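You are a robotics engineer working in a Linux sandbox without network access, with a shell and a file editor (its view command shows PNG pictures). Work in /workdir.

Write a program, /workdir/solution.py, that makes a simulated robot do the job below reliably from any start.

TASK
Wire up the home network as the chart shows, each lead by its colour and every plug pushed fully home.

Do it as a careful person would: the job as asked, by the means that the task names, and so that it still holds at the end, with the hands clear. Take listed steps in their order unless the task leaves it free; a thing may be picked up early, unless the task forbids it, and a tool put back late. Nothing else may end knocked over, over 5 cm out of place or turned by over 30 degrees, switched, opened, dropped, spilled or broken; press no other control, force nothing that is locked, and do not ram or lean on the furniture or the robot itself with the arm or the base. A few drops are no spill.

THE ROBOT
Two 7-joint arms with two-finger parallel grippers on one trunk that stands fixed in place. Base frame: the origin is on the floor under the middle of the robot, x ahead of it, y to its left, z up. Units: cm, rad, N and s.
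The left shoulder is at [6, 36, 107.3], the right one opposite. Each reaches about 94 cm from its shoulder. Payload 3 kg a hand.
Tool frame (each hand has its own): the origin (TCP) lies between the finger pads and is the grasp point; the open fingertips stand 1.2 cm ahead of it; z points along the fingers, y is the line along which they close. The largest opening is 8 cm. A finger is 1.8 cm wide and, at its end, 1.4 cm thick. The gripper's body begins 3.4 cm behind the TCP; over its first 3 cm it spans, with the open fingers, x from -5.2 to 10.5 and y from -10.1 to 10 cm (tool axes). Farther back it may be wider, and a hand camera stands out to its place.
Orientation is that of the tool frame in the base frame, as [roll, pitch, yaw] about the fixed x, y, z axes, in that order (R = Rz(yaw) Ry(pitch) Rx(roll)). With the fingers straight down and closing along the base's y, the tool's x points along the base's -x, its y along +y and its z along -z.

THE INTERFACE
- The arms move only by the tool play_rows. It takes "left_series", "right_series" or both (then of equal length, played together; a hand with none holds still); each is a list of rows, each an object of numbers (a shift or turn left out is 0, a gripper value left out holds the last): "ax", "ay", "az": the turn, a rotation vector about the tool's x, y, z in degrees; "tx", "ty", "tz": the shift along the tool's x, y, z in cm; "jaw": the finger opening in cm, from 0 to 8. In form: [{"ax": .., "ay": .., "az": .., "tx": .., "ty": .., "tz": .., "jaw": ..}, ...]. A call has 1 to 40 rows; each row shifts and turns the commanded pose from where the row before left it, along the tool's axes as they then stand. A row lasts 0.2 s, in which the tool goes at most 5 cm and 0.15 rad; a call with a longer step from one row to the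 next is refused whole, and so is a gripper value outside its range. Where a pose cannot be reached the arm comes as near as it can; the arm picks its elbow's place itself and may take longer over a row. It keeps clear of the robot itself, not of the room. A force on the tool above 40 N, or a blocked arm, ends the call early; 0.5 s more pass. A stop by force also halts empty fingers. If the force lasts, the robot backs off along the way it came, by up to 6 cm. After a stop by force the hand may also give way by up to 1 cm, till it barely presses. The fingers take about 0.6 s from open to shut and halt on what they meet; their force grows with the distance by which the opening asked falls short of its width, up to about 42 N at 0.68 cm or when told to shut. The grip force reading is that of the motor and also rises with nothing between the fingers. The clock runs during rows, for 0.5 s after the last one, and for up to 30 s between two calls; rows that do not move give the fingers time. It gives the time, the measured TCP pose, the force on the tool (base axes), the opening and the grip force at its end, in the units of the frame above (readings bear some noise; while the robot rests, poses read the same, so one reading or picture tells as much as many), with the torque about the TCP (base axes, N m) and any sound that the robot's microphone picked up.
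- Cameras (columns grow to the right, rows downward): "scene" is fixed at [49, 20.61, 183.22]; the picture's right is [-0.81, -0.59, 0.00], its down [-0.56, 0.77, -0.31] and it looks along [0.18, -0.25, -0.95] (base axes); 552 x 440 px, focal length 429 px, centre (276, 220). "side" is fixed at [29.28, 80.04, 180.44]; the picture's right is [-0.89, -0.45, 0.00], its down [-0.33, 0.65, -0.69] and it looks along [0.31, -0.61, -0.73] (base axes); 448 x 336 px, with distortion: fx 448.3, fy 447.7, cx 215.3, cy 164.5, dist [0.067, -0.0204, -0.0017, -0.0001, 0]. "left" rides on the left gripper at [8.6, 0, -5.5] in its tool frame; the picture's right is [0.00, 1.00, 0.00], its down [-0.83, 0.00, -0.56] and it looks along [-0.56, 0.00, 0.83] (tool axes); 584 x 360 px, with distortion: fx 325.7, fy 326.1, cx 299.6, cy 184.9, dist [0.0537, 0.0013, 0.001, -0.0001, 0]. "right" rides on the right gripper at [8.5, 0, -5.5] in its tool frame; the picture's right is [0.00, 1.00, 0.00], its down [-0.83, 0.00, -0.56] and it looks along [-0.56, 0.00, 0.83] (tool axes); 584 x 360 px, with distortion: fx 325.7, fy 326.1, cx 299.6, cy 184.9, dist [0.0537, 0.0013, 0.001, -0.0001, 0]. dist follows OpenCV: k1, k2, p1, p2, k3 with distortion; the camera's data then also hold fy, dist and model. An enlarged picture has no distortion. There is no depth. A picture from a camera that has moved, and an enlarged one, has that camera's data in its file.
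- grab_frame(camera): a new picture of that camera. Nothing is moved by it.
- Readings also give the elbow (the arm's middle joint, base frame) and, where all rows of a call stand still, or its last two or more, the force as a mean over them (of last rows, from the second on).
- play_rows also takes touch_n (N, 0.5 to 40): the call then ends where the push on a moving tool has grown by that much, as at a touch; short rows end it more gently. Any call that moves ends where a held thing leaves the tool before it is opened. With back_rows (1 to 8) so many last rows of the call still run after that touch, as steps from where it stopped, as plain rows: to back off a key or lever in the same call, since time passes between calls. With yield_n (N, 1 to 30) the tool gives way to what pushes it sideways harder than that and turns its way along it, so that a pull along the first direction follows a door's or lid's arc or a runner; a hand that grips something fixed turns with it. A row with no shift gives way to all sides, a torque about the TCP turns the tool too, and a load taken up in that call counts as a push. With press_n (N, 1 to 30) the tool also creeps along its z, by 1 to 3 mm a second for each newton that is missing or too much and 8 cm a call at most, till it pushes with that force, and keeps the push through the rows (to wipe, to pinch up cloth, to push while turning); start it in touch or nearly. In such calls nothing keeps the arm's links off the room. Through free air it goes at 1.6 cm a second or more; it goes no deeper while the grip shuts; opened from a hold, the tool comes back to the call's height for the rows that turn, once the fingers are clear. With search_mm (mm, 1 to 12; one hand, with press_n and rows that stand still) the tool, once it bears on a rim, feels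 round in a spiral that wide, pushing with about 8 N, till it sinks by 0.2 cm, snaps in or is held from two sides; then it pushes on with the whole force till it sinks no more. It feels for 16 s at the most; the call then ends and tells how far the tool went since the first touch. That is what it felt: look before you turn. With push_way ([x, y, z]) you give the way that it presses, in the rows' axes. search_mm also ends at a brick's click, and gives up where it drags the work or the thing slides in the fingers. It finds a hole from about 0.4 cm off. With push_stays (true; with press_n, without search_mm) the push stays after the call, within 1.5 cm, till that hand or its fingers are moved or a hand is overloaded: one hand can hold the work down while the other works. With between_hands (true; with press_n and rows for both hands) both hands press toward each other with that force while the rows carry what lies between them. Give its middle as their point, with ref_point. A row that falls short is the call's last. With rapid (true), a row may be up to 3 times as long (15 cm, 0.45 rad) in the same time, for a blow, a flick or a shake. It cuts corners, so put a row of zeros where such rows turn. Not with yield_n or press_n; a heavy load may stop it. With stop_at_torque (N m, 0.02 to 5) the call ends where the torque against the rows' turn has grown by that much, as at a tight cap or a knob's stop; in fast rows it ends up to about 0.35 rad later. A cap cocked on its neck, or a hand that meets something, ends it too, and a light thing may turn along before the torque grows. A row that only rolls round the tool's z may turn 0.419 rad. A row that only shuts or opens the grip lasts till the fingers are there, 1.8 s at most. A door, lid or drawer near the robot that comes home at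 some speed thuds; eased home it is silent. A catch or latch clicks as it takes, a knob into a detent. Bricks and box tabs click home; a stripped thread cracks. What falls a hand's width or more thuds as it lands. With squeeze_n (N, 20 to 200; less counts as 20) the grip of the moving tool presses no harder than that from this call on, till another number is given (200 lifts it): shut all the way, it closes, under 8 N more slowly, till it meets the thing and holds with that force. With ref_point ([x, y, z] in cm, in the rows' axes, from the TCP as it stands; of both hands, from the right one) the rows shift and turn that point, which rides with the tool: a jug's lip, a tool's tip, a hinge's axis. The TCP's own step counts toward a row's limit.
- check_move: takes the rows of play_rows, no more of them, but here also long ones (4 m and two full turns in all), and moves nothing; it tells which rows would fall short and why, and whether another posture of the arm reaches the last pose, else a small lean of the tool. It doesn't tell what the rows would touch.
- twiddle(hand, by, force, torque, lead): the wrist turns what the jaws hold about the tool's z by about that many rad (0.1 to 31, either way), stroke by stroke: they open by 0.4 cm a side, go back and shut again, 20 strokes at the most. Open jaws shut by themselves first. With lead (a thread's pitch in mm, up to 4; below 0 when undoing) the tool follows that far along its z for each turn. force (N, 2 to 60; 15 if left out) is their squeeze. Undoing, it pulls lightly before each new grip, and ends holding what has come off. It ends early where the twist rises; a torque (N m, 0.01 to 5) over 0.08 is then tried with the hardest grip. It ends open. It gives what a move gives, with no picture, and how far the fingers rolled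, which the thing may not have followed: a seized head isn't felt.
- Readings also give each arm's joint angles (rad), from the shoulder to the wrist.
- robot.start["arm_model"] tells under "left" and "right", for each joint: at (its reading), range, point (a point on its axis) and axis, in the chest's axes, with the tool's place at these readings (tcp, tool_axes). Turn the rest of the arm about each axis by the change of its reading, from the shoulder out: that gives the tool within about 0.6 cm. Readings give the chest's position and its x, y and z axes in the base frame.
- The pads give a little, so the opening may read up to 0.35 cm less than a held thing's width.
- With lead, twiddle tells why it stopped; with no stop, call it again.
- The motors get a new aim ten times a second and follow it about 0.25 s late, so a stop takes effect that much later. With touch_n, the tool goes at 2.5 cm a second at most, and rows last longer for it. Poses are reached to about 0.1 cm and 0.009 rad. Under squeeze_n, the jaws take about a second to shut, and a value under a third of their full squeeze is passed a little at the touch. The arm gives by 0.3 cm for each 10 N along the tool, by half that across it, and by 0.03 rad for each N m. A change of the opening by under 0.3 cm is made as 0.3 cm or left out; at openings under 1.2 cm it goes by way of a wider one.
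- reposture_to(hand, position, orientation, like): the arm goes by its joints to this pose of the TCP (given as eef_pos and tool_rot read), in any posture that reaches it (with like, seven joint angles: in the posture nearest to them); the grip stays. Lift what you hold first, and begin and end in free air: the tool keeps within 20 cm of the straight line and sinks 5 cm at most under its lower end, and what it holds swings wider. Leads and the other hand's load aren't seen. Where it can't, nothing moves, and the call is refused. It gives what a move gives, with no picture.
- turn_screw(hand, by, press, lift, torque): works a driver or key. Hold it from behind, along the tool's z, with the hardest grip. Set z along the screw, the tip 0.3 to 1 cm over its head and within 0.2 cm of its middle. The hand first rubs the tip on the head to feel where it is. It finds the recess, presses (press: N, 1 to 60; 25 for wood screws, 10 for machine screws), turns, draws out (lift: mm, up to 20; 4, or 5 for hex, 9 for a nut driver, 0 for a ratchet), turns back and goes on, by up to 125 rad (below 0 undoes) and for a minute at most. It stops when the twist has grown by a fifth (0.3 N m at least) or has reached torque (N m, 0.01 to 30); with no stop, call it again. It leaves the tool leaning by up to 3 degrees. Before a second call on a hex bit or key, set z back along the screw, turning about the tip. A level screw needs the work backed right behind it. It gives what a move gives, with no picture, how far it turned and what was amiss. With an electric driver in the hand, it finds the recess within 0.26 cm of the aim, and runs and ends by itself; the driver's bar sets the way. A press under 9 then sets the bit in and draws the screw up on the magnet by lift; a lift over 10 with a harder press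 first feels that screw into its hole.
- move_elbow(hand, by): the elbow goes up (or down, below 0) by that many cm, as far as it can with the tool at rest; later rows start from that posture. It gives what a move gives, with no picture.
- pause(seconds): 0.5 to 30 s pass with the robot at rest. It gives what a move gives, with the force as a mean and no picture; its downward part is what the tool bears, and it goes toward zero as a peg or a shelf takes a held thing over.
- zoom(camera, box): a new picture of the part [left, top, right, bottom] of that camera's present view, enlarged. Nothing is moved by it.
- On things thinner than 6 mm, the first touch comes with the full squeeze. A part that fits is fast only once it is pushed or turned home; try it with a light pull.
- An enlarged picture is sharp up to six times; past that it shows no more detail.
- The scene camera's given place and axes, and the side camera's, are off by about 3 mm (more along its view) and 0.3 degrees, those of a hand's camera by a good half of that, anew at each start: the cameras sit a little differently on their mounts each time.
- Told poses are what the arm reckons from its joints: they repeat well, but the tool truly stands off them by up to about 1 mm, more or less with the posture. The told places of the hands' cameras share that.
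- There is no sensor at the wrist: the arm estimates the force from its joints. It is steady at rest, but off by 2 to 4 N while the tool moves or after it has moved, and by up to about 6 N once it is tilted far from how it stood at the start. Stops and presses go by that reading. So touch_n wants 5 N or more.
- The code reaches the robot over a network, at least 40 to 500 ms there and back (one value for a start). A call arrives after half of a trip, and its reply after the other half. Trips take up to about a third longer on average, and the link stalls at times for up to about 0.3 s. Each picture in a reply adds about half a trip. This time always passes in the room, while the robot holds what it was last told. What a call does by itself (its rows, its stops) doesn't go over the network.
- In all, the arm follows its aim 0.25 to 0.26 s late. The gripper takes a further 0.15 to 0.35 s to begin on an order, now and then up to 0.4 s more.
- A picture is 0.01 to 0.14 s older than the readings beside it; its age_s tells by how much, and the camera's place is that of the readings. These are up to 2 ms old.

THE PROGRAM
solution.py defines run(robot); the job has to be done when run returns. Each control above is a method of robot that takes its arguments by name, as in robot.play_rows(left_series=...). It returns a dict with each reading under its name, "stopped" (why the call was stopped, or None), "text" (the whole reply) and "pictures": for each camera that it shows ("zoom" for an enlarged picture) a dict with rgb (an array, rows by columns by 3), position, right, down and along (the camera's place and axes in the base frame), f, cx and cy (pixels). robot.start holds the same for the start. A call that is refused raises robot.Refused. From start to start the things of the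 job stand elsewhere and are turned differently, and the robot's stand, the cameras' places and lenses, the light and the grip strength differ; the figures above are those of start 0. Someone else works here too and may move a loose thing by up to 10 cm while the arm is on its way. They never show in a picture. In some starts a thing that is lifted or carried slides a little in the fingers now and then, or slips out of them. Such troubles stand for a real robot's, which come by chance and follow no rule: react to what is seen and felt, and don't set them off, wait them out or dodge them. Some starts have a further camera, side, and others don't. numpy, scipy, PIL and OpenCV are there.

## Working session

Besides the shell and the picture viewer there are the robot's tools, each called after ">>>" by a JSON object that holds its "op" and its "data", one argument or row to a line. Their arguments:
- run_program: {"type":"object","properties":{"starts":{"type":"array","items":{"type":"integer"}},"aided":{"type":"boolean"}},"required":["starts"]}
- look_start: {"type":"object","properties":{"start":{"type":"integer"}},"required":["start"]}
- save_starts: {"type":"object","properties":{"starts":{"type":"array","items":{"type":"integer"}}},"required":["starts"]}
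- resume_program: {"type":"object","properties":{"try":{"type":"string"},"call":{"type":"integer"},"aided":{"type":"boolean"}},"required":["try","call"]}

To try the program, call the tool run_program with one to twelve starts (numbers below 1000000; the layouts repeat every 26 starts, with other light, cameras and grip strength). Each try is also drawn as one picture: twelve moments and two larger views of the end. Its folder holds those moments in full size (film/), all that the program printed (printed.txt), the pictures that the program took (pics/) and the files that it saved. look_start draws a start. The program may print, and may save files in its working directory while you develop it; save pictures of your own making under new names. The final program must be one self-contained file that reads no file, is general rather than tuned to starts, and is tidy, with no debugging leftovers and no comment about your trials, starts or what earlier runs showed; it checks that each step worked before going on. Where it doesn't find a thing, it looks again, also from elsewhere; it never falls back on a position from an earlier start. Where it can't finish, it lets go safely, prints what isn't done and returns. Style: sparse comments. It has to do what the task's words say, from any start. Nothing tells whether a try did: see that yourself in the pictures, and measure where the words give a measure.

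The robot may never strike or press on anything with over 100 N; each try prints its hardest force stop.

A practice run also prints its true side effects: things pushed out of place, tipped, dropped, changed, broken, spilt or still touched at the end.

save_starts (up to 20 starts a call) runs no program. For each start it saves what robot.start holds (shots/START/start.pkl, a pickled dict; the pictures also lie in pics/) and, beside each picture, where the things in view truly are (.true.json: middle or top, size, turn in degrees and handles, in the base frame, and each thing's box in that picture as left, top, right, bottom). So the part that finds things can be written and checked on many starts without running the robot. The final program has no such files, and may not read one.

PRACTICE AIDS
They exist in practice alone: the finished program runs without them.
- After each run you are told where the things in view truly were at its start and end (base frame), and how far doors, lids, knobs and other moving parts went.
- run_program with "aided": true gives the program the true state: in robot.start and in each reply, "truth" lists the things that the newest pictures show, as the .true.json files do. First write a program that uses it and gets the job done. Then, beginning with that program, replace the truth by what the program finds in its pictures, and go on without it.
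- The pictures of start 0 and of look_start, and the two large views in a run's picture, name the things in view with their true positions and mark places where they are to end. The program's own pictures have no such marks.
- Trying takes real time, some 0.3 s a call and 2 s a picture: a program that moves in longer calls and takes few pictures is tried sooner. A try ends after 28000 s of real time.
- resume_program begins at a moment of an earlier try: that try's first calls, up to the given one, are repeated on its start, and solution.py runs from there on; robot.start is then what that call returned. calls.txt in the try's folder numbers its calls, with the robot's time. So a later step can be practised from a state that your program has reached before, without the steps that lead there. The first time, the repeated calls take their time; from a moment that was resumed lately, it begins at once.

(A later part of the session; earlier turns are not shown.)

```bash
cd /workdir; cat parts/20_ports.py parts/25_chart.py
```

```text
def lead_area(views):
    """How far ahead the coloured leads lie, and the level at which all pictures show them in the same place."""
    levels = np.arange(40.0, min(view.pose.origin[2] for view in views) - 10, 0.25)
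    places, votes = [], []
    for (a, b), colour in itertools.product(itertools.permutations(views, 2), COLOURS[:4]):
        uv = np.argwhere(a.masks[colour])[::4, ::-1]
        if len(uv):
            places.append(a.meet(uv, 2, levels[:, None]))
            votes.append(sample(cv2.GaussianBlur(b.masks[colour].astype(np.float32), (0, 0), 2), b.project(places[-1])[0]))
    if not votes:
        raise Stuck('no leads are in sight')
    places, votes = np.concatenate(places, 1), np.concatenate(votes, 1)
    best = np.argmax(votes.sum(1))
    agreed = places[best, votes[best] > 0.3 * votes[best].max()]
    return np.median(np.unique(np.round(agreed), axis=0)[:, 0]), levels[best] - 0.5


def port_response(view, centres, kind, across):
    """How clearly the picture shows a dark hole in an even, bright plate at each of the centres."""
    grey = cv2.GaussianBlur(view.rgb.mean(2), (0, 0), 0.4) + 12
    rim = [(a * 0.95, b * 0.72) for a in (-1, -0.5, 0, 0.5, 1) for b in (-1, 0, 1) if abs(a) == 1 or b]
    hole = [(0, 0)]
    (hole if kind == 'lan' else rim).extend([(-0.4, 0), (0.4, 0)] if kind == 'lan' else [(-0.62, 0), (0.62, 0)])
    uv = view.project(centres)[0]
    step_across, step_up = (view.project(centres + d)[0] - uv for d in (across, UP))
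    rim, hole = ([sample(grey, uv + a * step_across + b * step_up) for a, b in part] for part in (rim, hole))
    return np.clip((np.min(rim, 0) - np.max(hole, 0)) / (np.max(rim, 0) + 1), 0, 1)


def port_spots(view, level):
    """Likely ports, as places at the given level with their kind and score."""
    eye = view.pose.origin
    centres = lattice(eye[0] + np.arange(10, 55, 0.1), eye[1] + np.arange(-35, 35, 0.1), [level])[:, :, 0]
    scores = np.array([port_response(view, centres, kind, Y) for kind in SHAPES])
    best = cv2.GaussianBlur(scores.max(0), (0, 0), 1.2)
    peaks = np.argwhere((best == ndimage.maximum_filter(best, 25)) & (best > 0.15))
    return [(centres[i, j], list(SHAPES)[np.argmax(scores[:, i, j])], best[i, j]) for i, j in peaks]


def port_outline(kind):
    """Points on the hole's edge, across and up, with their outward normals."""
    if kind == 'power':
        normals = np.array([along(a)[:2] for a in range(0, 360, 20)])
        return 0.34 * normals, normals
    spread = np.linspace(-0.6, 0.6, 5)
    pairs = [((s, t), (s, 0)) for s in (-1, 1) for t in spread] + [((t, s), (0, s)) for s in (-1, 1) for t in spread]
    points, normals = np.array(pairs).transpose(1, 0, 2)
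    return points * SLOT / 2, normals


def centre_port(view, centre, kind, across):
    """Moves a port's centre within the face till the picture is symmetric about it."""
    points, normals = port_outline(kind)
    plane = np.array([across, UP])
    grey = cv2.GaussianBlur(view.rgb.mean(2), (0, 0), 0.5)
    reach = np.linspace(-0.3, 0.3, 13)[:, None, None]
    for _ in range(6):
        profiles = sample(grey, view.project(centre + (points + reach * normals) @ plane)[0])
        dark, bright = np.percentile(profiles[0], 30), np.median(profiles[-1])
        edges = 0.6 * np.clip((bright - profiles) / max(bright - dark, 1), 0, 1).mean(0)
        shift = np.linalg.lstsq(np.c_[normals, np.ones(len(normals))], edges, rcond=None)[0][:2]
        centre = centre + shift @ plane
    return centre


def triangulate(sights):
    """The point nearest to all (eye, point) lines of sight."""
    squash = [np.eye(3) - np.outer(unit(p - eye), unit(p - eye)) for eye, p in sights]
    return np.linalg.lstsq(sum(squash), sum(m @ eye for m, (eye, _) in zip(squash, sights)), rcond=None)[0]


def ports_at(views, level):
    """The ports from left to right, or None if they aren't all seen in a row near that level."""
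    spots = [(view, *spot) for view in views for spot in port_spots(view, level)]
    groups = []
    for spot in sorted(spots, key=lambda s: -s[3]):
        near = [g for g in groups if np.all(np.abs(g[0][1] - spot[1]) < (2.0, 1.5, 1))]
        if not near:
            groups.append([spot])
        elif all(spot[0] is not other[0] for other in near[0]):
            near[0].append(spot)
    groups = [g for g in groups if len(g) > 1]
    if len(groups) < len(PORT_KINDS):
        return None
    places = np.array([np.mean([s[1] for s in g], 0) for g in groups])
    weights = np.array([sum(s[3] for s in g) for g in groups])
    lines = [np.linalg.norm(np.cross(places - a, unit(b - a)), axis=1) < 1 for a, b in itertools.combinations(places, 2)]
    in_line = max(lines, key=lambda line: weights[line].sum())
    chosen = sorted(np.argsort(-weights * in_line)[:len(PORT_KINDS)], key=lambda i: -places[i, 1])
    kinds = [max(SHAPES, key=lambda k: sum(s[3] for s in groups[i] if s[2] == k)) for i in chosen]
    if kinds != PORT_KINDS or not in_line[chosen].all() or np.diff(places[chosen, 1]).max() > -3.5:
        return None
    across = unit(places[chosen[0]] - places[chosen[-1]])
    return np.array([triangulate([(s[0].pose.origin, centre_port(s[0], s[1], kind, across)) for s in groups[i]])
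                     for i, kind in zip(chosen, kinds)])


def find_ports(views, table):
    for offset in (0, 0.7, -0.7, 1.4, -1.4):
        ports = ports_at(views, table + PORT_HEIGHT + offset)
        if ports is not None:
            return ports_at(views, np.median(ports[:, 2]))
    return None


def calibrate(views, ports):
    """Fits a level row of ports, and how each hand's camera sits, to all sightings.

    Gives the row frame, the ports in it and each camera's correction.
    """
    across = unit(ports[0] - ports[-1])
    sights = []
    for view, (index, kind) in itertools.product(views, enumerate(PORT_KINDS)):
        centre = centre_port(view, ports[index], kind, across)
        if np.linalg.norm(centre - ports[index]) < 0.7 and port_response(view, centre, kind, across) > 0.15:
            sights.append((view, index, unit(view.pose.into(centre))))

    def unpack(v):
        row = Frame(ports[0] - PORT_HEIGHT * UP + v[:3], turn(UP, heading_of(across) - 90 + v[3]))
        places = np.outer(np.r_[0, v[4:13] + (ports[1:] - ports[0]) @ across], Y) + PORT_HEIGHT * UP
        eyes = {hand: Frame(e[:3], Rotation.from_rotvec(e[3:], degrees=True).as_matrix())
                for hand, e in zip(HANDS, v[13:].reshape(2, 6))}
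        return row, places, eyes

    def errors(v):
        row, places, eyes = unpack(v)
        misses = [np.cross(ray, (view.pose @ eyes[view.hand]).into(row.out(places[index]))) for view, index, ray in sights]
        return np.r_[np.ravel(misses) / 0.08, v[13:] / 0.17, v[:13] / 5]

    return unpack(least_squares(errors, np.zeros(25), loss='soft_l1').x)


def table_end(views, line, way, limit):
    """How far from a line on the table its colour ends in the given direction."""
    spans = np.arange(0, limit, 0.25)
    grid = line + spans[:, None, None] * way
    changes = []
    for view in views:
        uv = view.project(grid)[0]
        shown = sample(view.blind.astype(np.float32), uv, 1.0) < 0.1
        colours = np.ma.array(np.log(sample(view.rgb, uv) + 10), mask=np.repeat(~shown[..., None], 3, -1))
        change = np.linalg.norm(np.ma.median(colours[4:] - colours[:-4], 1).filled(0), axis=1)
        changes.append(np.ma.array(change, mask=(shown[4:] & shown[:-4]).mean(1) < 0.25))
    ended = np.ma.mean(np.ma.array(changes), 0).filled(0) > 0.2
    return spans[3 + np.argmax(ended)] if ended.any() else limit


class Bench:
    """What stands fixed: the ports, the devices' cases and the table's outline."""

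    def __init__(self, ports, views):
        self.ports = ports
        self.middle = (ports[0] + ports[-1]) / 2 * Y
        self.devices, first = [], 0
        for _, kinds, overhang, height in DEVICES:
            left, right = ports[first, 1], ports[first + len(kinds) - 1, 1]
            self.devices.append(((0, right - overhang, 0), (DEVICE_DEPTH, left + overhang, height)))
            first += len(kinds)
        front = 10 + table_end(views, np.linspace(ports[0], ports[-1], 150) * Y - 10 * X, -X, 30)
        left, right = (port[1] + side * (8 + table_end(views, np.linspace(-front * X, -X, 60) + (port[1] + 8 * side) * Y, side * Y, 22))
                       for port, side in ((ports[0], 1), (ports[-1], -1)))
        self.table = ((-front, right), (DEVICE_DEPTH, left))

    def inland(self, points):
        """How far points lie inside the table's outline."""
        return -box_distance(np.asarray(points)[..., :2], *self.table)

    def mark_murk(self, view):
        """Marks where the background is too dark to tell a black lead."""
        uv = lattice(*(np.arange(0, n, 4) + 1.5 for n in view.size[::-1]))[..., ::-1]
        off_table = (self.inland(view.meet(uv, 2, 0.0)) < 0.3) | (view.rays(uv)[..., 2] > -0.1)
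        view.murky = cv2.resize(off_table.astype(np.uint8), tuple(view.size)) > 0
        for low, high in self.devices:
            view.murky |= view.cover(corners(np.subtract(low, (0.3, 1.0, 0)), np.add(high, (0, 1.0, 0.3))), 1)


def read_chart(view, bench):
    """The colours of the chart's plug symbols from left to right, or None if they can't be read."""
    behind = view.meet(lattice(*map(np.arange, view.size[::-1]))[..., ::-1], 0, DEVICE_DEPTH + 15)
    board = (behind[..., 2] > 6) & (np.abs(behind[..., 1] - bench.middle[1]) < 55) & ~view.blind
    grey = view.rgb.mean(2)
    paper = cv2.morphologyEx(grey, cv2.MORPH_CLOSE, disc(10))
    inks = {c: view.masks[c] & board for c in COLOURS[:4]}
    coloured = cv2.dilate(np.any(list(inks.values()), 0).astype(np.uint8), disc(2))
    inks['black'] = (grey < 0.45 * paper) & board & (coloured == 0)
    bulk = {c: cv2.GaussianBlur(ink.astype(np.float32), (0, 0), 2.5) for c, ink in inks.items()}
    line = np.array([spot for c in COLOURS[:4] for spot in two_peaks(bulk[c], 4)])[:, ::-1]
    fit = cv2.fitLine(line.astype(np.float32), cv2.DIST_L1, 0, 0.01, 0.01)[:, 0]
    span = np.ptp(line @ fit[:2])
    track = fit[2:] + np.arange(-span, span)[:, None] * fit[:2]
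    profiles = {c: sample(bulk[c], track) for c in COLOURS}
    symbols = [(i, c) for c in COLOURS for i, in two_peaks(profiles[c], 4)]
    if min(profiles[c][i] for i, c in symbols) < 0.4:
        return None
    symbols.sort(key=lambda s: -view.rays(track[s[0]])[1] / view.rays(track[s[0]])[0])
    chart = [c for _, c in symbols]
    return chart if len(set(zip(chart, PORT_KINDS))) == len(COLOURS) else None


def two_peaks(values, apart):
    peaks = np.argwhere((values == ndimage.maximum_filter(values, 2 * apart + 1)) & (values > 0))
    peaks = peaks[np.argsort(-values[tuple(peaks.T)])]
    others = peaks[np.linalg.norm(peaks - peaks[:1], axis=1) > 2 * apart]
    return [peaks[0], others[0]] if len(others) else [np.zeros(values.ndim, int)] * 2
```

```bash
cd /workdir; cat parts/30_leads.py parts/35_scene.py
```

```text
@dataclass
class Plug:
    colour: str
    shape: Shape
    pose: Frame
    misfit: float = 0.0

    @property
    def heading(self):
        return heading_of(self.pose.axes[:, 0])

    @property
    def pitch(self):
        return np.degrees(np.arcsin(self.pose.axes[2, 0]))

    def point(self, ahead):
        """A point on its axis, counted from the front of the body."""
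        return self.pose.out(np.multiply.outer(ahead, X))

    @property
    def middle(self):
        return self.point(-self.shape.body / 2)

    @property
    def tail(self):
        return self.point(-self.shape.body - BOOT)

    def core(self):
        """Corners of the body less its rounding, in its own frame."""
        half = np.array([self.shape.body, self.shape.width, self.shape.height]) / 2 - self.shape.rounding
        return corners(-half, half) - X * self.shape.body / 2


def plug_pose(shape, middle, heading, pitch=0.0, roll=0.0):
    axes = turn(UP, heading) @ turn(Y, -pitch) @ turn(X, roll)
    return Frame(middle + axes[:, 0] * shape.body / 2, axes)


def outline_points(view, plug):
    """Points in the plug's frame that lie a known depth inside its outline in this picture, with those depths."""
    core, shape = plug.core(), plug.shape
    uv, depth = view.project(plug.pose.out(core))
    ring = cv2.convexHull(uv.astype(np.float32), returnPoints=False)[:, 0]
    points = np.concatenate([np.linspace(core[a], core[b], int(np.linalg.norm(uv[a] - uv[b]) * depth[a] / view.focal[0] / 0.2) + 1,
                                         endpoint=False) for a, b in zip(ring, np.roll(ring, -1))])
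    seen = view.project(plug.pose.out(points))[0]
    boot = view.project(plug.point(-shape.body - np.linspace(0.2, BOOT + 0.6, 8)))[0]
    reach = np.array([0.8] * 4 + [0.65] * 4) * view.focal[0] / depth.mean()
    points = points[np.all(np.linalg.norm(seen[:, None] - boot, axis=2) > reach, 1)]
    cord = -np.outer(shape.body + BOOT + np.array([0.4, 0.7, 1.0]), X)
    return np.concatenate([points, cord]), np.r_[np.full(len(points), shape.rounding), [CORD_RADIUS] * len(cord)]


def outline_errors(view, plug, outline, swell=0.0):
    points, depths = outline
    inside, seen, hidden = view.inside(plug.colour, plug.pose.out(points))
    return (inside - depths - swell) * seen * np.where(hidden, 0.1, 1), seen


def fit_outline(views, make, prior, start, steps):
    """Fits the plug make(v) to its outlines; the masks may be a little too wide or too narrow."""
    def errors(v):
        plug = make(v[:-1])
        return np.concatenate([outline_errors(view, plug, o, v[-1])[0] for view, o in zip(views, outlines)]
                              + [prior(v[:-1]), v[-1:]])

    v = np.r_[start, 0.0]
    for softness in (0.3, 0.15, 0.08):
        outlines = [outline_points(view, make(v[:-1])) for view in views]
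        v = settle(errors, v, np.r_[steps, 0.02], softness)
    plug = make(v[:-1])
    left, seen = map(np.concatenate, zip(*(outline_errors(view, plug, outline_points(view, plug), v[-1]) for view in views)))
    plug.misfit = np.minimum(np.abs(left[seen]), 0.4).mean() + max(abs(v[-1]) - 0.12, 0) if seen.sum() > 15 else 1.0
    return plug


def fit_plug(views, colour, shape, middle, heading, roll=0.0):
    """Fits a plug that lies on the table or on other cords."""
    def make(v):
        return Plug(colour, shape, plug_pose(shape, v[:3], v[3], v[4], roll))

    def resting(v):
        plug = make(v)
        return [0.4 * (plug.pose.out(plug.core())[:, 2].min() - shape.rounding), 0.012 * v[4]]

    return fit_outline(views, make, resting, np.r_[middle, heading, 0.0], [0.04, 0.04, 0.04, 1.0, 1.0])


def settle(errors, start, steps, softness, rounds=6):
    """Robust Gauss-Newton with derivatives taken over the given steps."""
    v = np.array(start, float)
    for _ in range(rounds):
        now = errors(v)
        slopes = np.array([(errors(v + d) - errors(v - d)) / 2 for d in np.diag(steps)]).T
        weighted = slopes / (1 + (now / softness) ** 2)[:, None]
        move = np.linalg.solve(weighted.T @ slopes + 2e-4 * np.eye(len(v)), -weighted.T @ now)
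        v += steps * move / max(1, np.abs(move).max() / 12)
        if np.abs(move).max() < 0.15:
            break
    return v


def trace_lead(views, colour, bench):
    """Points along a lead's middle line with its radius there, from where the pictures agree."""
    levels = np.arange(0.25, 6.0, 0.2)
    found = []
    for view in views:
        signed = view.depth_map(colour)[0]
        ridge = (signed > -0.1) & (signed >= cv2.dilate(signed, disc(1)) - 0.45) & ~view.unknown(colour)
        uv = np.argwhere(ridge)[:, ::-1]
        if not len(uv):
            continue
        rays = view.rays(uv)
        uv, rays = uv[rays[:, 2] < -0.25], rays[rays[:, 2] < -0.25]
        points = view.pose.origin + rays * ((levels[:, None] - view.pose.origin[2]) / rays[:, 2])[..., None]
        radius = view.inside(colour, points)[0]
        witnesses, doubt, least = np.zeros(radius.shape), np.zeros(radius.shape), radius.copy()
        for other in views:
            if other is not view:
                inside, seen, hidden = other.inside(colour, points)
                seen &= (points[..., 0] < 0) | (inside > 0)
                short = np.clip(0.8 * np.minimum(radius, 0.6) - inside, 0, 0.8)
                doubt += seen * np.where(hidden, np.minimum(short, 0.25), short)
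                witnesses += seen
                least = np.where(seen & ~hidden, np.minimum(least, inside + 0.15), least)
        doubt = np.where(witnesses > 0, doubt / np.maximum(witnesses, 1), 0.27)
        in_device = np.any([box_distance(points, *box) < 0.1 for box in bench.devices], 0)
        cost = doubt + 0.03 * np.abs(levels[:, None] - np.minimum(radius, 0.6)) + in_device
        pick = np.argmin(cost, 0), np.arange(len(uv))
        keep = (cost[pick] < (0.25 if colour == 'black' else 0.35)) & (radius[pick] < 1.3) & (bench.inland(points[pick]) > -5)
        found.append(np.c_[points[pick], np.minimum(radius, least + 0.05)[pick]][keep])
    found = np.concatenate(found) if found else np.zeros((0, 4))
    if len(found) < 10:
        return np.zeros((0, 3)), np.zeros(0)
    tree = cKDTree(found[:, :2])
    seeds = found[np.unique(np.round(found[:, :2] / 0.3), axis=0, return_index=True)[1], :2]
    merged = np.array([np.r_[found[near, :2].mean(0), np.median(found[near, 2]), np.percentile(found[near, 3], 75)]
                       for near in tree.query_ball_point(seeds, 0.35)])
    return merged[:, :3], merged[:, 3]


def true_pieces(points, radii, beside):
    """Which points belong to the lead and not to a speck, a box or the shadow of the things beside."""
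    if not len(points):
        return np.zeros(0, bool)
    pieces = connected_components(neighbour_graph(points[:, :2], 1.0), directed=False)[1]
    apart = cKDTree(beside[:, :2]).query(points[:, :2])[0] > 1.0
    thin = radii < 0.4
    own = [(pieces == p) & apart for p in range(pieces.max() + 1)]
    sized = np.array([part.any() and np.ptp(points[part, :2], axis=0).max() > 1.8 for part in own])
    cord = np.array([(part & thin).sum() > 8 and thin[part].mean() > 0.25 for part in own])
    near_cord = cKDTree(points[cord[pieces], :2]).query(points[:, :2])[0] < 7
    return sized[pieces] & (cord[pieces] | near_cord)


def neighbour_graph(points, reach):
    tree = cKDTree(points)
    return tree.sparse_distance_matrix(tree, reach, output_type='coo_matrix')


def loose_plugs(views, colour, shape, points, radii, taken):
    """Plugs at the thick places of a lead, best fit first, leaving out the taken places."""
    plugs = []
    open_to_try = (radii > 0.42) & np.all([np.linalg.norm(points[:, :2] - place[:2], axis=1) > 1.6 for place in taken], 0)
    bulk = np.array([np.maximum(radii[near] - 0.3, 0).mean() for near in cKDTree(points).query_ball_point(points, 0.9)])
    for _ in range(5):
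        if not open_to_try.any():
            break
        middle = points[np.argmax(bulk * open_to_try)]
        gaps = np.linalg.norm(points[:, :2] - middle[:2], axis=1)
        open_to_try &= gaps > 2.2
        plug = best_plug(views, colour, shape, middle)
        if plug.misfit < 0.15 and all(np.linalg.norm(plug.middle - p) > 1.2 for p in taken + [p.middle for p in plugs]):
            plugs.append(plug)
    return sorted(plugs, key=lambda p: p.misfit)[:2 - len(taken)]


def best_plug(views, colour, shape, middle):
    """Finds the way in which the cord leaves a thick place, then fits the plug there."""
    headings = np.arange(-180, 180, 10.0)
    ahead = np.array([-3.2, -2.6, -2.0, -1.0, 1.0, 2.3, 2.9])
    wanted = np.array([0.25, 0.3, 0.4, 0.5, 0.4, -0.3, -0.6])
    points = middle + ahead[:, None, None] * np.array([along(h) for h in headings])
    cost = np.zeros(len(headings))
    for view in views:
        inside, seen, _ = view.inside(colour, points)
        cost += (seen * np.clip((wanted[:, None] - inside) * np.sign(wanted)[:, None], 0, 0.7)).sum(0)
    views = [view for view in views if view.inside(colour, middle[None])[1][0]]
    return fit_plug(views, colour, shape, middle, headings[np.argmin(cost)]) if views else Plug(colour, shape, Frame(middle), 1.0)




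@dataclass
class Strand:
    """A lead's cord as seen from a free end: its points, and how far each lies behind the plug."""
    points: np.ndarray
    behind: np.ndarray
    thin: np.ndarray

    def ways(self, chosen):
        """The cord's direction toward the free end at the chosen points."""
        close = (np.abs(self.behind - self.behind[chosen, None]) < 1.4) & (
            np.linalg.norm(self.points - self.points[chosen, None], axis=2) < 1.8)
        weights = close * (self.behind - (close @ self.behind / close.sum(1))[:, None])
        return unit(1e-9 - weights @ self.points)


class Scene:
    """The leads as a set of pictures shows them."""

    def __init__(self, views, bench, chart, seated):
        self.views, self.bench = views, bench
        self.shapes = {colour: SHAPES[kind] for colour, kind in zip(chart, PORT_KINDS)}
        self.seated = {i: Plug(chart[i], self.shapes[chart[i]], Frame(bench.ports[i])) for i in seated}
        self.cords, self.radii, self.found = {}, {}, {}
        for view in views:
            bench.mark_murk(view)
        for colour in COLOURS:
            points, radii = trace_lead(views, colour, bench)
            beside = np.concatenate([np.zeros((0, 3))] + (list(self.cords.values()) if colour == 'black' else []))
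            keep = true_pieces(points, radii, beside)
            self.cords[colour], self.radii[colour] = points[keep], radii[keep]

    def anchors(self, colour):
        return [plug for plug in self.seated.values() if plug.colour == colour]

    def plugs(self, colour):
        if colour not in self.found:
            taken = [plug.middle for plug in self.anchors(colour)]
            wanted = len(taken) < 2 and len(self.cords[colour])
            self.found[colour] = loose_plugs(self.views, colour, self.shapes[colour], self.cords[colour],
                                             self.radii[colour], taken) if wanted else []
        return self.found[colour]

    def clutter(self, colours):
        """Balls (x, y, z, radius) that cover those leads."""
        balls = [np.zeros((0, 4))]
        for colour in colours:
            balls.append(np.c_[self.cords[colour], np.clip(self.radii[colour], CORD_RADIUS, 0.7)])
            for plug in self.plugs(colour):
                balls.append(np.c_[plug.point(np.arange(-2.0, 0.7, 0.4)), np.full(7, plug.shape.width / 2)])
        return np.concatenate(balls)

    def strand(self, colour, plug=None):
        """The cord from a loose plug on or, with no plug in sight, from the loosest end that shows."""
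        points = self.cords[colour]
        graph = neighbour_graph(points[:, :2], 1.2)
        if plug:
            start, first = plug.middle, -plug.shape.body / 2 - BOOT
        else:
            known = [p.middle for p in self.anchors(colour) + self.plugs(colour)] or [points.mean(0)]
            spans = dijkstra(neighbour_graph(points[:, :2], 5.0), False, cKDTree(points).query(known[0])[1])
            start, first = points[np.argmax(np.where(np.isfinite(spans), spans, 0))], 3.0
        behind = first + dijkstra(graph, False, cKDTree(points[:, :2]).query(start[:2])[1])
        joined = np.isfinite(behind)
        return Strand(points[joined], behind[joined], self.radii[colour][joined] < 0.4)

    def refreshed(self, colour, strand):
        """The part of an earlier strand that these pictures show again."""
        points = self.cords[colour]
        gaps, nearest = cKDTree(strand.points[:, :2]).query(points[:, :2])
        same = gaps < 1.0
        return Strand(points[same], strand.behind[nearest[same]], self.radii[colour][same] < 0.4)

    def clearance(self, poses, points):
        """How near points of the tool frame come to the devices and the seated plugs at each pose."""
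        boxes = self.bench.devices + [((8, self.bench.ports[-1, 1], 0), (30, self.bench.ports[0, 1], 18))]
        boxes += [(plug.tail * (1, 1, 0) - 0.8 * Y, plug.pose.origin + (0, 0.8, 0.6)) for plug in self.seated.values()]
        placed = (poses[:, None, :3] + points @ hand_axes(poses).transpose(0, 2, 1)).astype(np.float32)
        low, high = placed.min(1), placed.max(1)
        nearest = np.full(len(poses), 3.0)
        for box in boxes:
            near = np.all((high > np.subtract(box[0], 3)) & (low < np.add(box[1], 3)), 1)
            if near.any():
                nearest[near] = np.minimum(nearest[near], box_distance(placed[near], *box).min(1))
        return nearest
```

```bash
cd /workdir; cat parts/40_rig.py parts/50_plan.py
```

```text
def rows_along(start, path, step, swing=7.5):
    """Rows that lead the tool from pose to pose, in steps of at most step cm and swing degrees."""
    rows = []
    for a, b in zip([start] + list(path), path):
        count = int(np.ceil(max(np.linalg.norm((b - a)[:3]) / step, np.linalg.norm((b - a)[3:]) / swing, 1)))
        frames = [hand_frame(pose) for pose in np.linspace(a, b, count + 1)]
        for old, new in zip(frames, frames[1:]):
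            change = old.inverse() @ new
            values = np.r_[change.origin, Rotation.from_matrix(change.axes).as_rotvec(degrees=True)]
            rows.append(dict(zip(('tx', 'ty', 'tz', 'ax', 'ay', 'az'), values.tolist())))
        rows.append({})
    return rows


class Rig:
    """Both arms and their cameras, with poses in the world frame."""

    def __init__(self, robot):
        self.robot = robot
        self.world = Frame()
        self.reading = robot.start
        self.headings = dict.fromkeys(HANDS, 0.0)
        self.eyes = {hand: Frame() for hand in HANDS}
        chest = Frame(robot.start['chest position'], np.transpose(robot.start['chest axes']))
        self.shoulders = {hand: chest.out(robot.start['arm_model'][hand]['point'][1]) for hand in HANDS}

    def frame(self, hand):
        axes = Rotation.from_euler('xyz', self.reading[hand + '_tool_rot']).as_matrix()
        return self.world.inverse() @ Frame(self.reading[hand + '_eef_pos'], axes)

    def pose(self, hand):
        return hand_pose(self.frame(hand), self.headings[hand])

    def shoulder(self, hand):
        return self.world.into(self.shoulders[hand])

    def width(self, hand):
        return self.reading[hand + '_width']

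    def play(self, series, **options):
        self.reading = self.robot.play_rows(**{hand + '_series': rows for hand, rows in series.items()}, **options)
        return not self.reading['stopped'] and 'out of reach' not in self.reading['text']

    def move(self, paths, step=4.0, jaws=None, **options):
        """Leads each hand through its poses and tells whether all went through."""
        series = {hand: rows_along(self.pose(hand), path, step) for hand, path in paths.items()}
        for hand, jaw in (jaws or {}).items():
            series[hand][0]['jaw'] = float(jaw)
        count = max(map(len, series.values()))
        series = {hand: rows + [{}] * (count - len(rows)) for hand, rows in series.items()}
        for part in np.array_split(np.arange(count), -(-count // 20)):
            done = self.play({hand: [rows[i] for i in part] for hand, rows in series.items()}, **options)
            self.headings = {hand: self.pose(hand)[3] for hand in HANDS}
            if not done:
                return False
        return True

    def set_jaw(self, hand, opening):
        self.play({hand: [{'jaw': float(opening)}]})

    def passable(self, hand, path):
        rows = [row for row in rows_along(self.pose(hand), path, 30, 30) if row]
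        return 'every row is in reach' in self.robot.check_move(**{hand + '_series': rows})['text']

    def look(self, hand):
        view = View(self.robot.grab_frame(camera=hand)['pictures'][hand], self.world)
        view.hand = hand
        view.pose = view.pose @ self.eyes[hand]
        view.mark_fingers(self.frame(hand), self.width(hand))
        return view

    def look_from(self, middle, stations):
        """Pictures from both hands, held either side of the middle at each (ahead, apart, height, tilt)."""
        views = []
        for ahead, apart, height, tilt in stations:
            self.move({hand: [np.r_[middle + (ahead, SIDES[hand] * apart, height), 0, tilt, 0]] for hand in HANDS})
            views += [self.look(hand) for hand in HANDS]
        return views


@dataclass
class Grip:
    """A way to take hold of a lead: by a plug's body or, with a strand, by its cord."""
    cost: float
    hand: str
    pose: np.ndarray
    opening: float
    colour: str
    port: int
    plug: Plug = None
    strand: Strand = None
    behind: float = 0.0
    turned: float = 0.0
    direct: bool = False


def shell(boxes, spacing):
    """Points all over the faces of boxes."""
    points = []
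    for low, high in boxes:
        grid = lattice(*(np.linspace(a, b, int((b - a) / spacing) + 2) for a, b in zip(low, high))).reshape(-1, 3)
        points.append(grid[box_distance(grid, low, high) > -1e-6])
    return np.concatenate(points)


def hand_points(opening):
    return np.concatenate([shell(finger_boxes(opening), 1.5), shell(HAND_BOXES, 1.5), shell([WRIST_BOX], 3), CAMERA_CORNERS])


def tip_drop(tilt):
    """How far the fingertips reach below the TCP."""
    return 1.2 * np.cos(np.radians(tilt)) + 0.9 * np.abs(np.sin(np.radians(tilt)))


def beyond(value, limit):
    return np.maximum(value - limit, 0)


def finger_room(poses, openings, balls, counted=True):
    """How far the balls keep from where the fingers come down, and from the gap between them."""
    offsets = balls[:, :2] - poses[:, None, :2]
    cos, sin = (f(np.radians(poses[:, 3:4])) for f in (np.cos, np.sin))
    ahead = np.abs(offsets[..., 0] * cos + offsets[..., 1] * sin - 0.15) - 1.15
    aside = np.abs(offsets[..., 1] * cos - offsets[..., 0] * sin) - openings[:, None] / 2
    counted = counted & (balls[:, 2] + balls[:, 3] > (poses[:, 2] - tip_drop(poses[:, 4]))[:, None] + 0.2)
    return [np.where(counted, np.maximum(ahead, aside - thick) - balls[:, 3], 3).min(1, initial=3) for thick in (1.4, 0)]


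class Planner:
    """Weighs the ways to take hold of a lead, and where to lay it down."""

    def __init__(self, rig, scene, misses):
        self.rig, self.scene, self.misses = rig, scene, misses
        self.bench = scene.bench

    def strain(self, hand, poses):
        """The cost of holding these poses: nothing well within the arm's reach, endless beyond it."""
        wrist = poses[:, :3] - WRIST_LENGTH * hand_axes(poses)[:, :, 2] - self.rig.shoulder(hand)
        stretch = np.linalg.norm(wrist, axis=1)
        twist = SIDES[hand] * (poses[:, 3] - heading_of(wrist))
        cost = 0.01 * stretch + 0.25 * beyond(stretch, 74) + 0.06 * beyond(twist, 100)
        return np.where((stretch < 79.5) & (twist < 122) & (twist > -185), cost, np.inf)

    def crowding(self, poses, openings, margin):
        """The cost of coming near the devices and the seated plugs, and of trying again what has missed."""
        clear = np.zeros(len(poses))
        for opening in np.unique(openings):
            clear[openings == opening] = self.scene.clearance(poses[openings == opening], hand_points(opening))
        cost = np.where(clear > margin, 2.5 * beyond(margin + 0.5, clear), np.inf)
        for miss in self.misses:
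            cost += 2.5 * np.exp(-(((poses - miss) / (1.5, 1.5, 9, 25, 25, 9)) ** 2).sum(1))
        return cost

    def seat_pose(self, port, held):
        """The hand's pose with the held plug home in the port."""
        return hand_pose(Frame(self.bench.ports[port]) @ held.inverse(), 0)

    def body_grips(self, plug, port):
        tilts, backs, gaps = lattice((0, 10, 15, 20, 25, 30), (1.9, 2.2, 2.5, 2.8), (0.7, 1.1, 1.6)).reshape(-1, 3).T
        tilts = np.minimum(tilts + plug.pitch, 31)
        places = plug.point(-backs)
        heights = np.maximum(places[:, 2] + 0.8, tip_drop(tilts) + TIP_GAP)
        poses = np.c_[places[:, :2], heights, np.full(len(tilts), plug.heading), tilts, np.zeros(len(tilts))]
        openings = plug.shape.width + gaps
        own = self.scene.clutter([plug.colour])
        own = own[box_distance(plug.pose.into(own[:, :3]), (-8, -1.5, -3), (2, 1.5, 3)) > 0]
        balls = np.concatenate([own, self.scene.clutter(c for c in COLOURS if c != plug.colour)])
        landing, between = finger_room(poses, openings, balls)
        cameras = poses[:, None, :3] + CAMERA_CORNERS @ hand_axes(poses).transpose(0, 2, 1)
        under_camera = cKDTree(balls[:, :3]).query(cameras)[0].min(1)
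        cost = (self.crowding(poses, openings, 0.4) + 5 * beyond(0.35, landing) + 12 * beyond(0.1, between)
                + 2 * beyond(1.0, under_camera) + 0.03 * np.abs(tilts - 12) + np.abs(backs - 2.1) + 2 * beyond(1.3, gaps) ** 2
                + 0.06 * beyond(abs(plug.pitch), 8) + 2 * beyond(0.5, self.bench.inland(places)))
        seats = np.array([self.seat_pose(port, hand_frame(pose).inverse() @ plug.pose) for pose in poses])
        seating = self.crowding(seats, np.full(len(seats), plug.shape.width + 1.0), 0.25)
        grips = []
        for hand, direct in itertools.product(HANDS, (True, False)):
            total = cost + self.strain(hand, poses) + (seating + self.strain(hand, seats) if direct else DETOUR)
            best = np.argmin(total)
            grips.append(Grip(total[best], hand, poses[best], openings[best], plug.colour, port, plug, direct=direct))
        return grips

    def pinches(self, colour, strand, plug, port):
        usable = np.flatnonzero(strand.thin & (strand.behind > 0.6) & (strand.behind < 26) & (strand.points[:, 2] < 5)
                                & (self.bench.inland(strand.points) > 0.3))
        chosen = usable[np.unique(np.round(np.log(strand.behind[usable] + 2) / 0.13), return_index=True)[1]]
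        if not len(chosen):
            return []
        spots, skews, flips, tilts = lattice(np.arange(len(chosen)), (-66, -56, -45, -32, -17, 0, 17, 32, 45, 56, 66),
                                             (0, 180), (5, 15, 25)).reshape(-1, 4).T
        places, behind, ways = strand.points[chosen][spots], strand.behind[chosen][spots], strand.ways(chosen)[spots]
        heights = tip_drop(tilts) + np.maximum(places[:, 2] - 1.1, 0)
        poses = np.c_[places[:, :2], heights, wrap(heading_of(ways) + skews + flips), tilts, np.zeros(len(tilts))]
        slant = np.radians(np.abs(skews))
        openings = np.minimum((1.8 * np.sin(slant) + 1.6) / np.cos(slant), 8.0)
        own = np.c_[strand.points, np.where(strand.thin, CORD_RADIUS, 0.6)]
        balls = np.concatenate([own, self.scene.clutter(c for c in COLOURS if c != colour)])
        counted = np.ones((len(poses), len(balls)), bool)
        counted[:, :len(own)] = (np.abs(strand.behind - behind[:, None]) > 5) | (strand.behind < -0.9)
        landing, between = finger_room(poses, openings, balls, counted)
        cost = (DETOUR + 0.22 * behind + 0.03 * np.abs(skews) + 0.12 * beyond(np.abs(skews), 45) + 0.02 * tilts + 0.004 * flips
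                + 0.008 * np.abs(poses[:, 3]) + 8 * beyond(0.4, landing) + 12 * beyond(0.2, between) + 4 * np.abs(ways[:, 2]))
        hopeful = np.minimum(*(self.strain(hand, poses) for hand in HANDS)) + cost < 25
        cost[~hopeful] = np.inf
        cost[hopeful] += self.crowding(poses[hopeful], openings[hopeful], 0.4) if hopeful.any() else 0
        grips = []
        for hand in HANDS:
            total = cost + self.strain(hand, poses)
            best = np.argmin(total)
            grips.append(Grip(total[best], hand, poses[best], openings[best], colour, port, plug, strand, behind[best], flips[best]))
        return grips

    def resting_pose(self, grip):
        """Where to let go, so that the plug comes to lie in the open and within reach of a hand that reaches its port."""
        natural = wrap(grip.plug.heading if grip.plug else grip.pose[3] + grip.turned)
        xs, ys, shares = lattice(np.arange(-24, -9, 1.0), grip.pose[1] + np.arange(-24, 25, 1.5), (0.35, 0.55, 0.8)).reshape(-1, 3).T
        pointing = np.clip(natural, -110, 110) * shares
        headings = grip.pose[3] + wrap(pointing - grip.turned - grip.pose[3])
        tilt = grip.pose[4]
        poses = np.c_[xs, ys, np.full(len(xs), tip_drop(tilt) + 0.6), headings, np.full(len(xs), tilt), np.zeros(len(xs))]
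        places = poses[:, :3] * (1, 1, 0)
        length = grip.behind + 2.5 if grip.strand else 0.9
        end = grip.plug.middle if grip.plug else grip.strand.points[np.argmin(grip.strand.behind)]
        stiff = 1 / (1 + (grip.behind / 8) ** 2)
        sprung = np.array([along(h) for h in pointing + 0.4 * (natural - pointing)])
        ways = unit(stiff * sprung + (1 - stiff) * unit(end * (1, 1, 0) - places + 1e-6))
        middles = places + length * ways
        balls = self.scene.clutter(c for c in COLOURS if c != grip.colour)
        gaps = cKDTree(balls[:, :2]).query(np.stack([middles - 1.2 * ways, middles + 0.5 * ways], 1)[..., :2])[0].min(1)
        later = np.c_[middles[:, :2], np.full(len(xs), 1.5), heading_of(ways), np.full(len(xs), 15), np.zeros(len(xs))]
        seat = np.r_[self.bench.ports[grip.port] + (-2.2, 0, 0.9), 0, 15, 0][None]
        cost = (self.strain(grip.hand, poses) + np.minimum(*(self.strain(h, later) + self.strain(h, seat) for h in HANDS)).clip(0, 12)
                + 1.2 * beyond(3.5, gaps) + 0.08 * np.linalg.norm(places[:, :2] - grip.pose[:2], axis=1)
                + 0.02 * np.abs(middles[:, 1] - seat[0, 1]) + 0.7 * beyond(middles[:, 0], -13)
                + 1.0 * beyond(8, self.bench.inland(middles)) + 0.8 * beyond(7, self.bench.inland(places)) + 1.5 * shares)
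        for anchor in self.scene.anchors(grip.colour):
            cost += 2 * beyond(np.linalg.norm(places - anchor.tail, axis=1), CORD_LENGTH - 5 - grip.behind)
        best = np.argsort(cost)[:60]
        best = best[np.argmin(cost[best] + self.crowding(poses[best], np.full(len(best), 3.0), 0.6))]
        under = balls[np.linalg.norm(balls[:, :2] - poses[best, :2], axis=1) < 3.2]
        return poses[best] + np.r_[0, 0, (under[:, 2] + under[:, 3] - 0.4).max(initial=0), 0, 0, 0]

    def passage(self, start, goal, height, load):
        """A path over the top from start to goal, at the given height or as much above it as the devices ask for."""
        tilts = [min(pose[4], 12) if abs(start[3] - goal[3]) > 50 else pose[4] for pose in (start, goal)]
        for level, draw_back in itertools.product(height + np.arange(0, 12, 2.0), (False, True)):
            path = [changed(start, z=level), changed(start, x=min(start[0], -12) if draw_back else start[0], z=level, tilt=tilts[0]),
                    changed(goal, z=level, tilt=tilts[1]), changed(goal, z=level)]
            poses = np.concatenate([np.linspace(a, b, 12) for a, b in zip(path, path[1:])])
            margin = min(1.0, self.scene.clearance(np.array([path[0], path[-1]]), load).min() - 0.1)
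            if self.scene.clearance(poses, load).min() > max(margin, 0.3):
                break
        return path + [goal]
```

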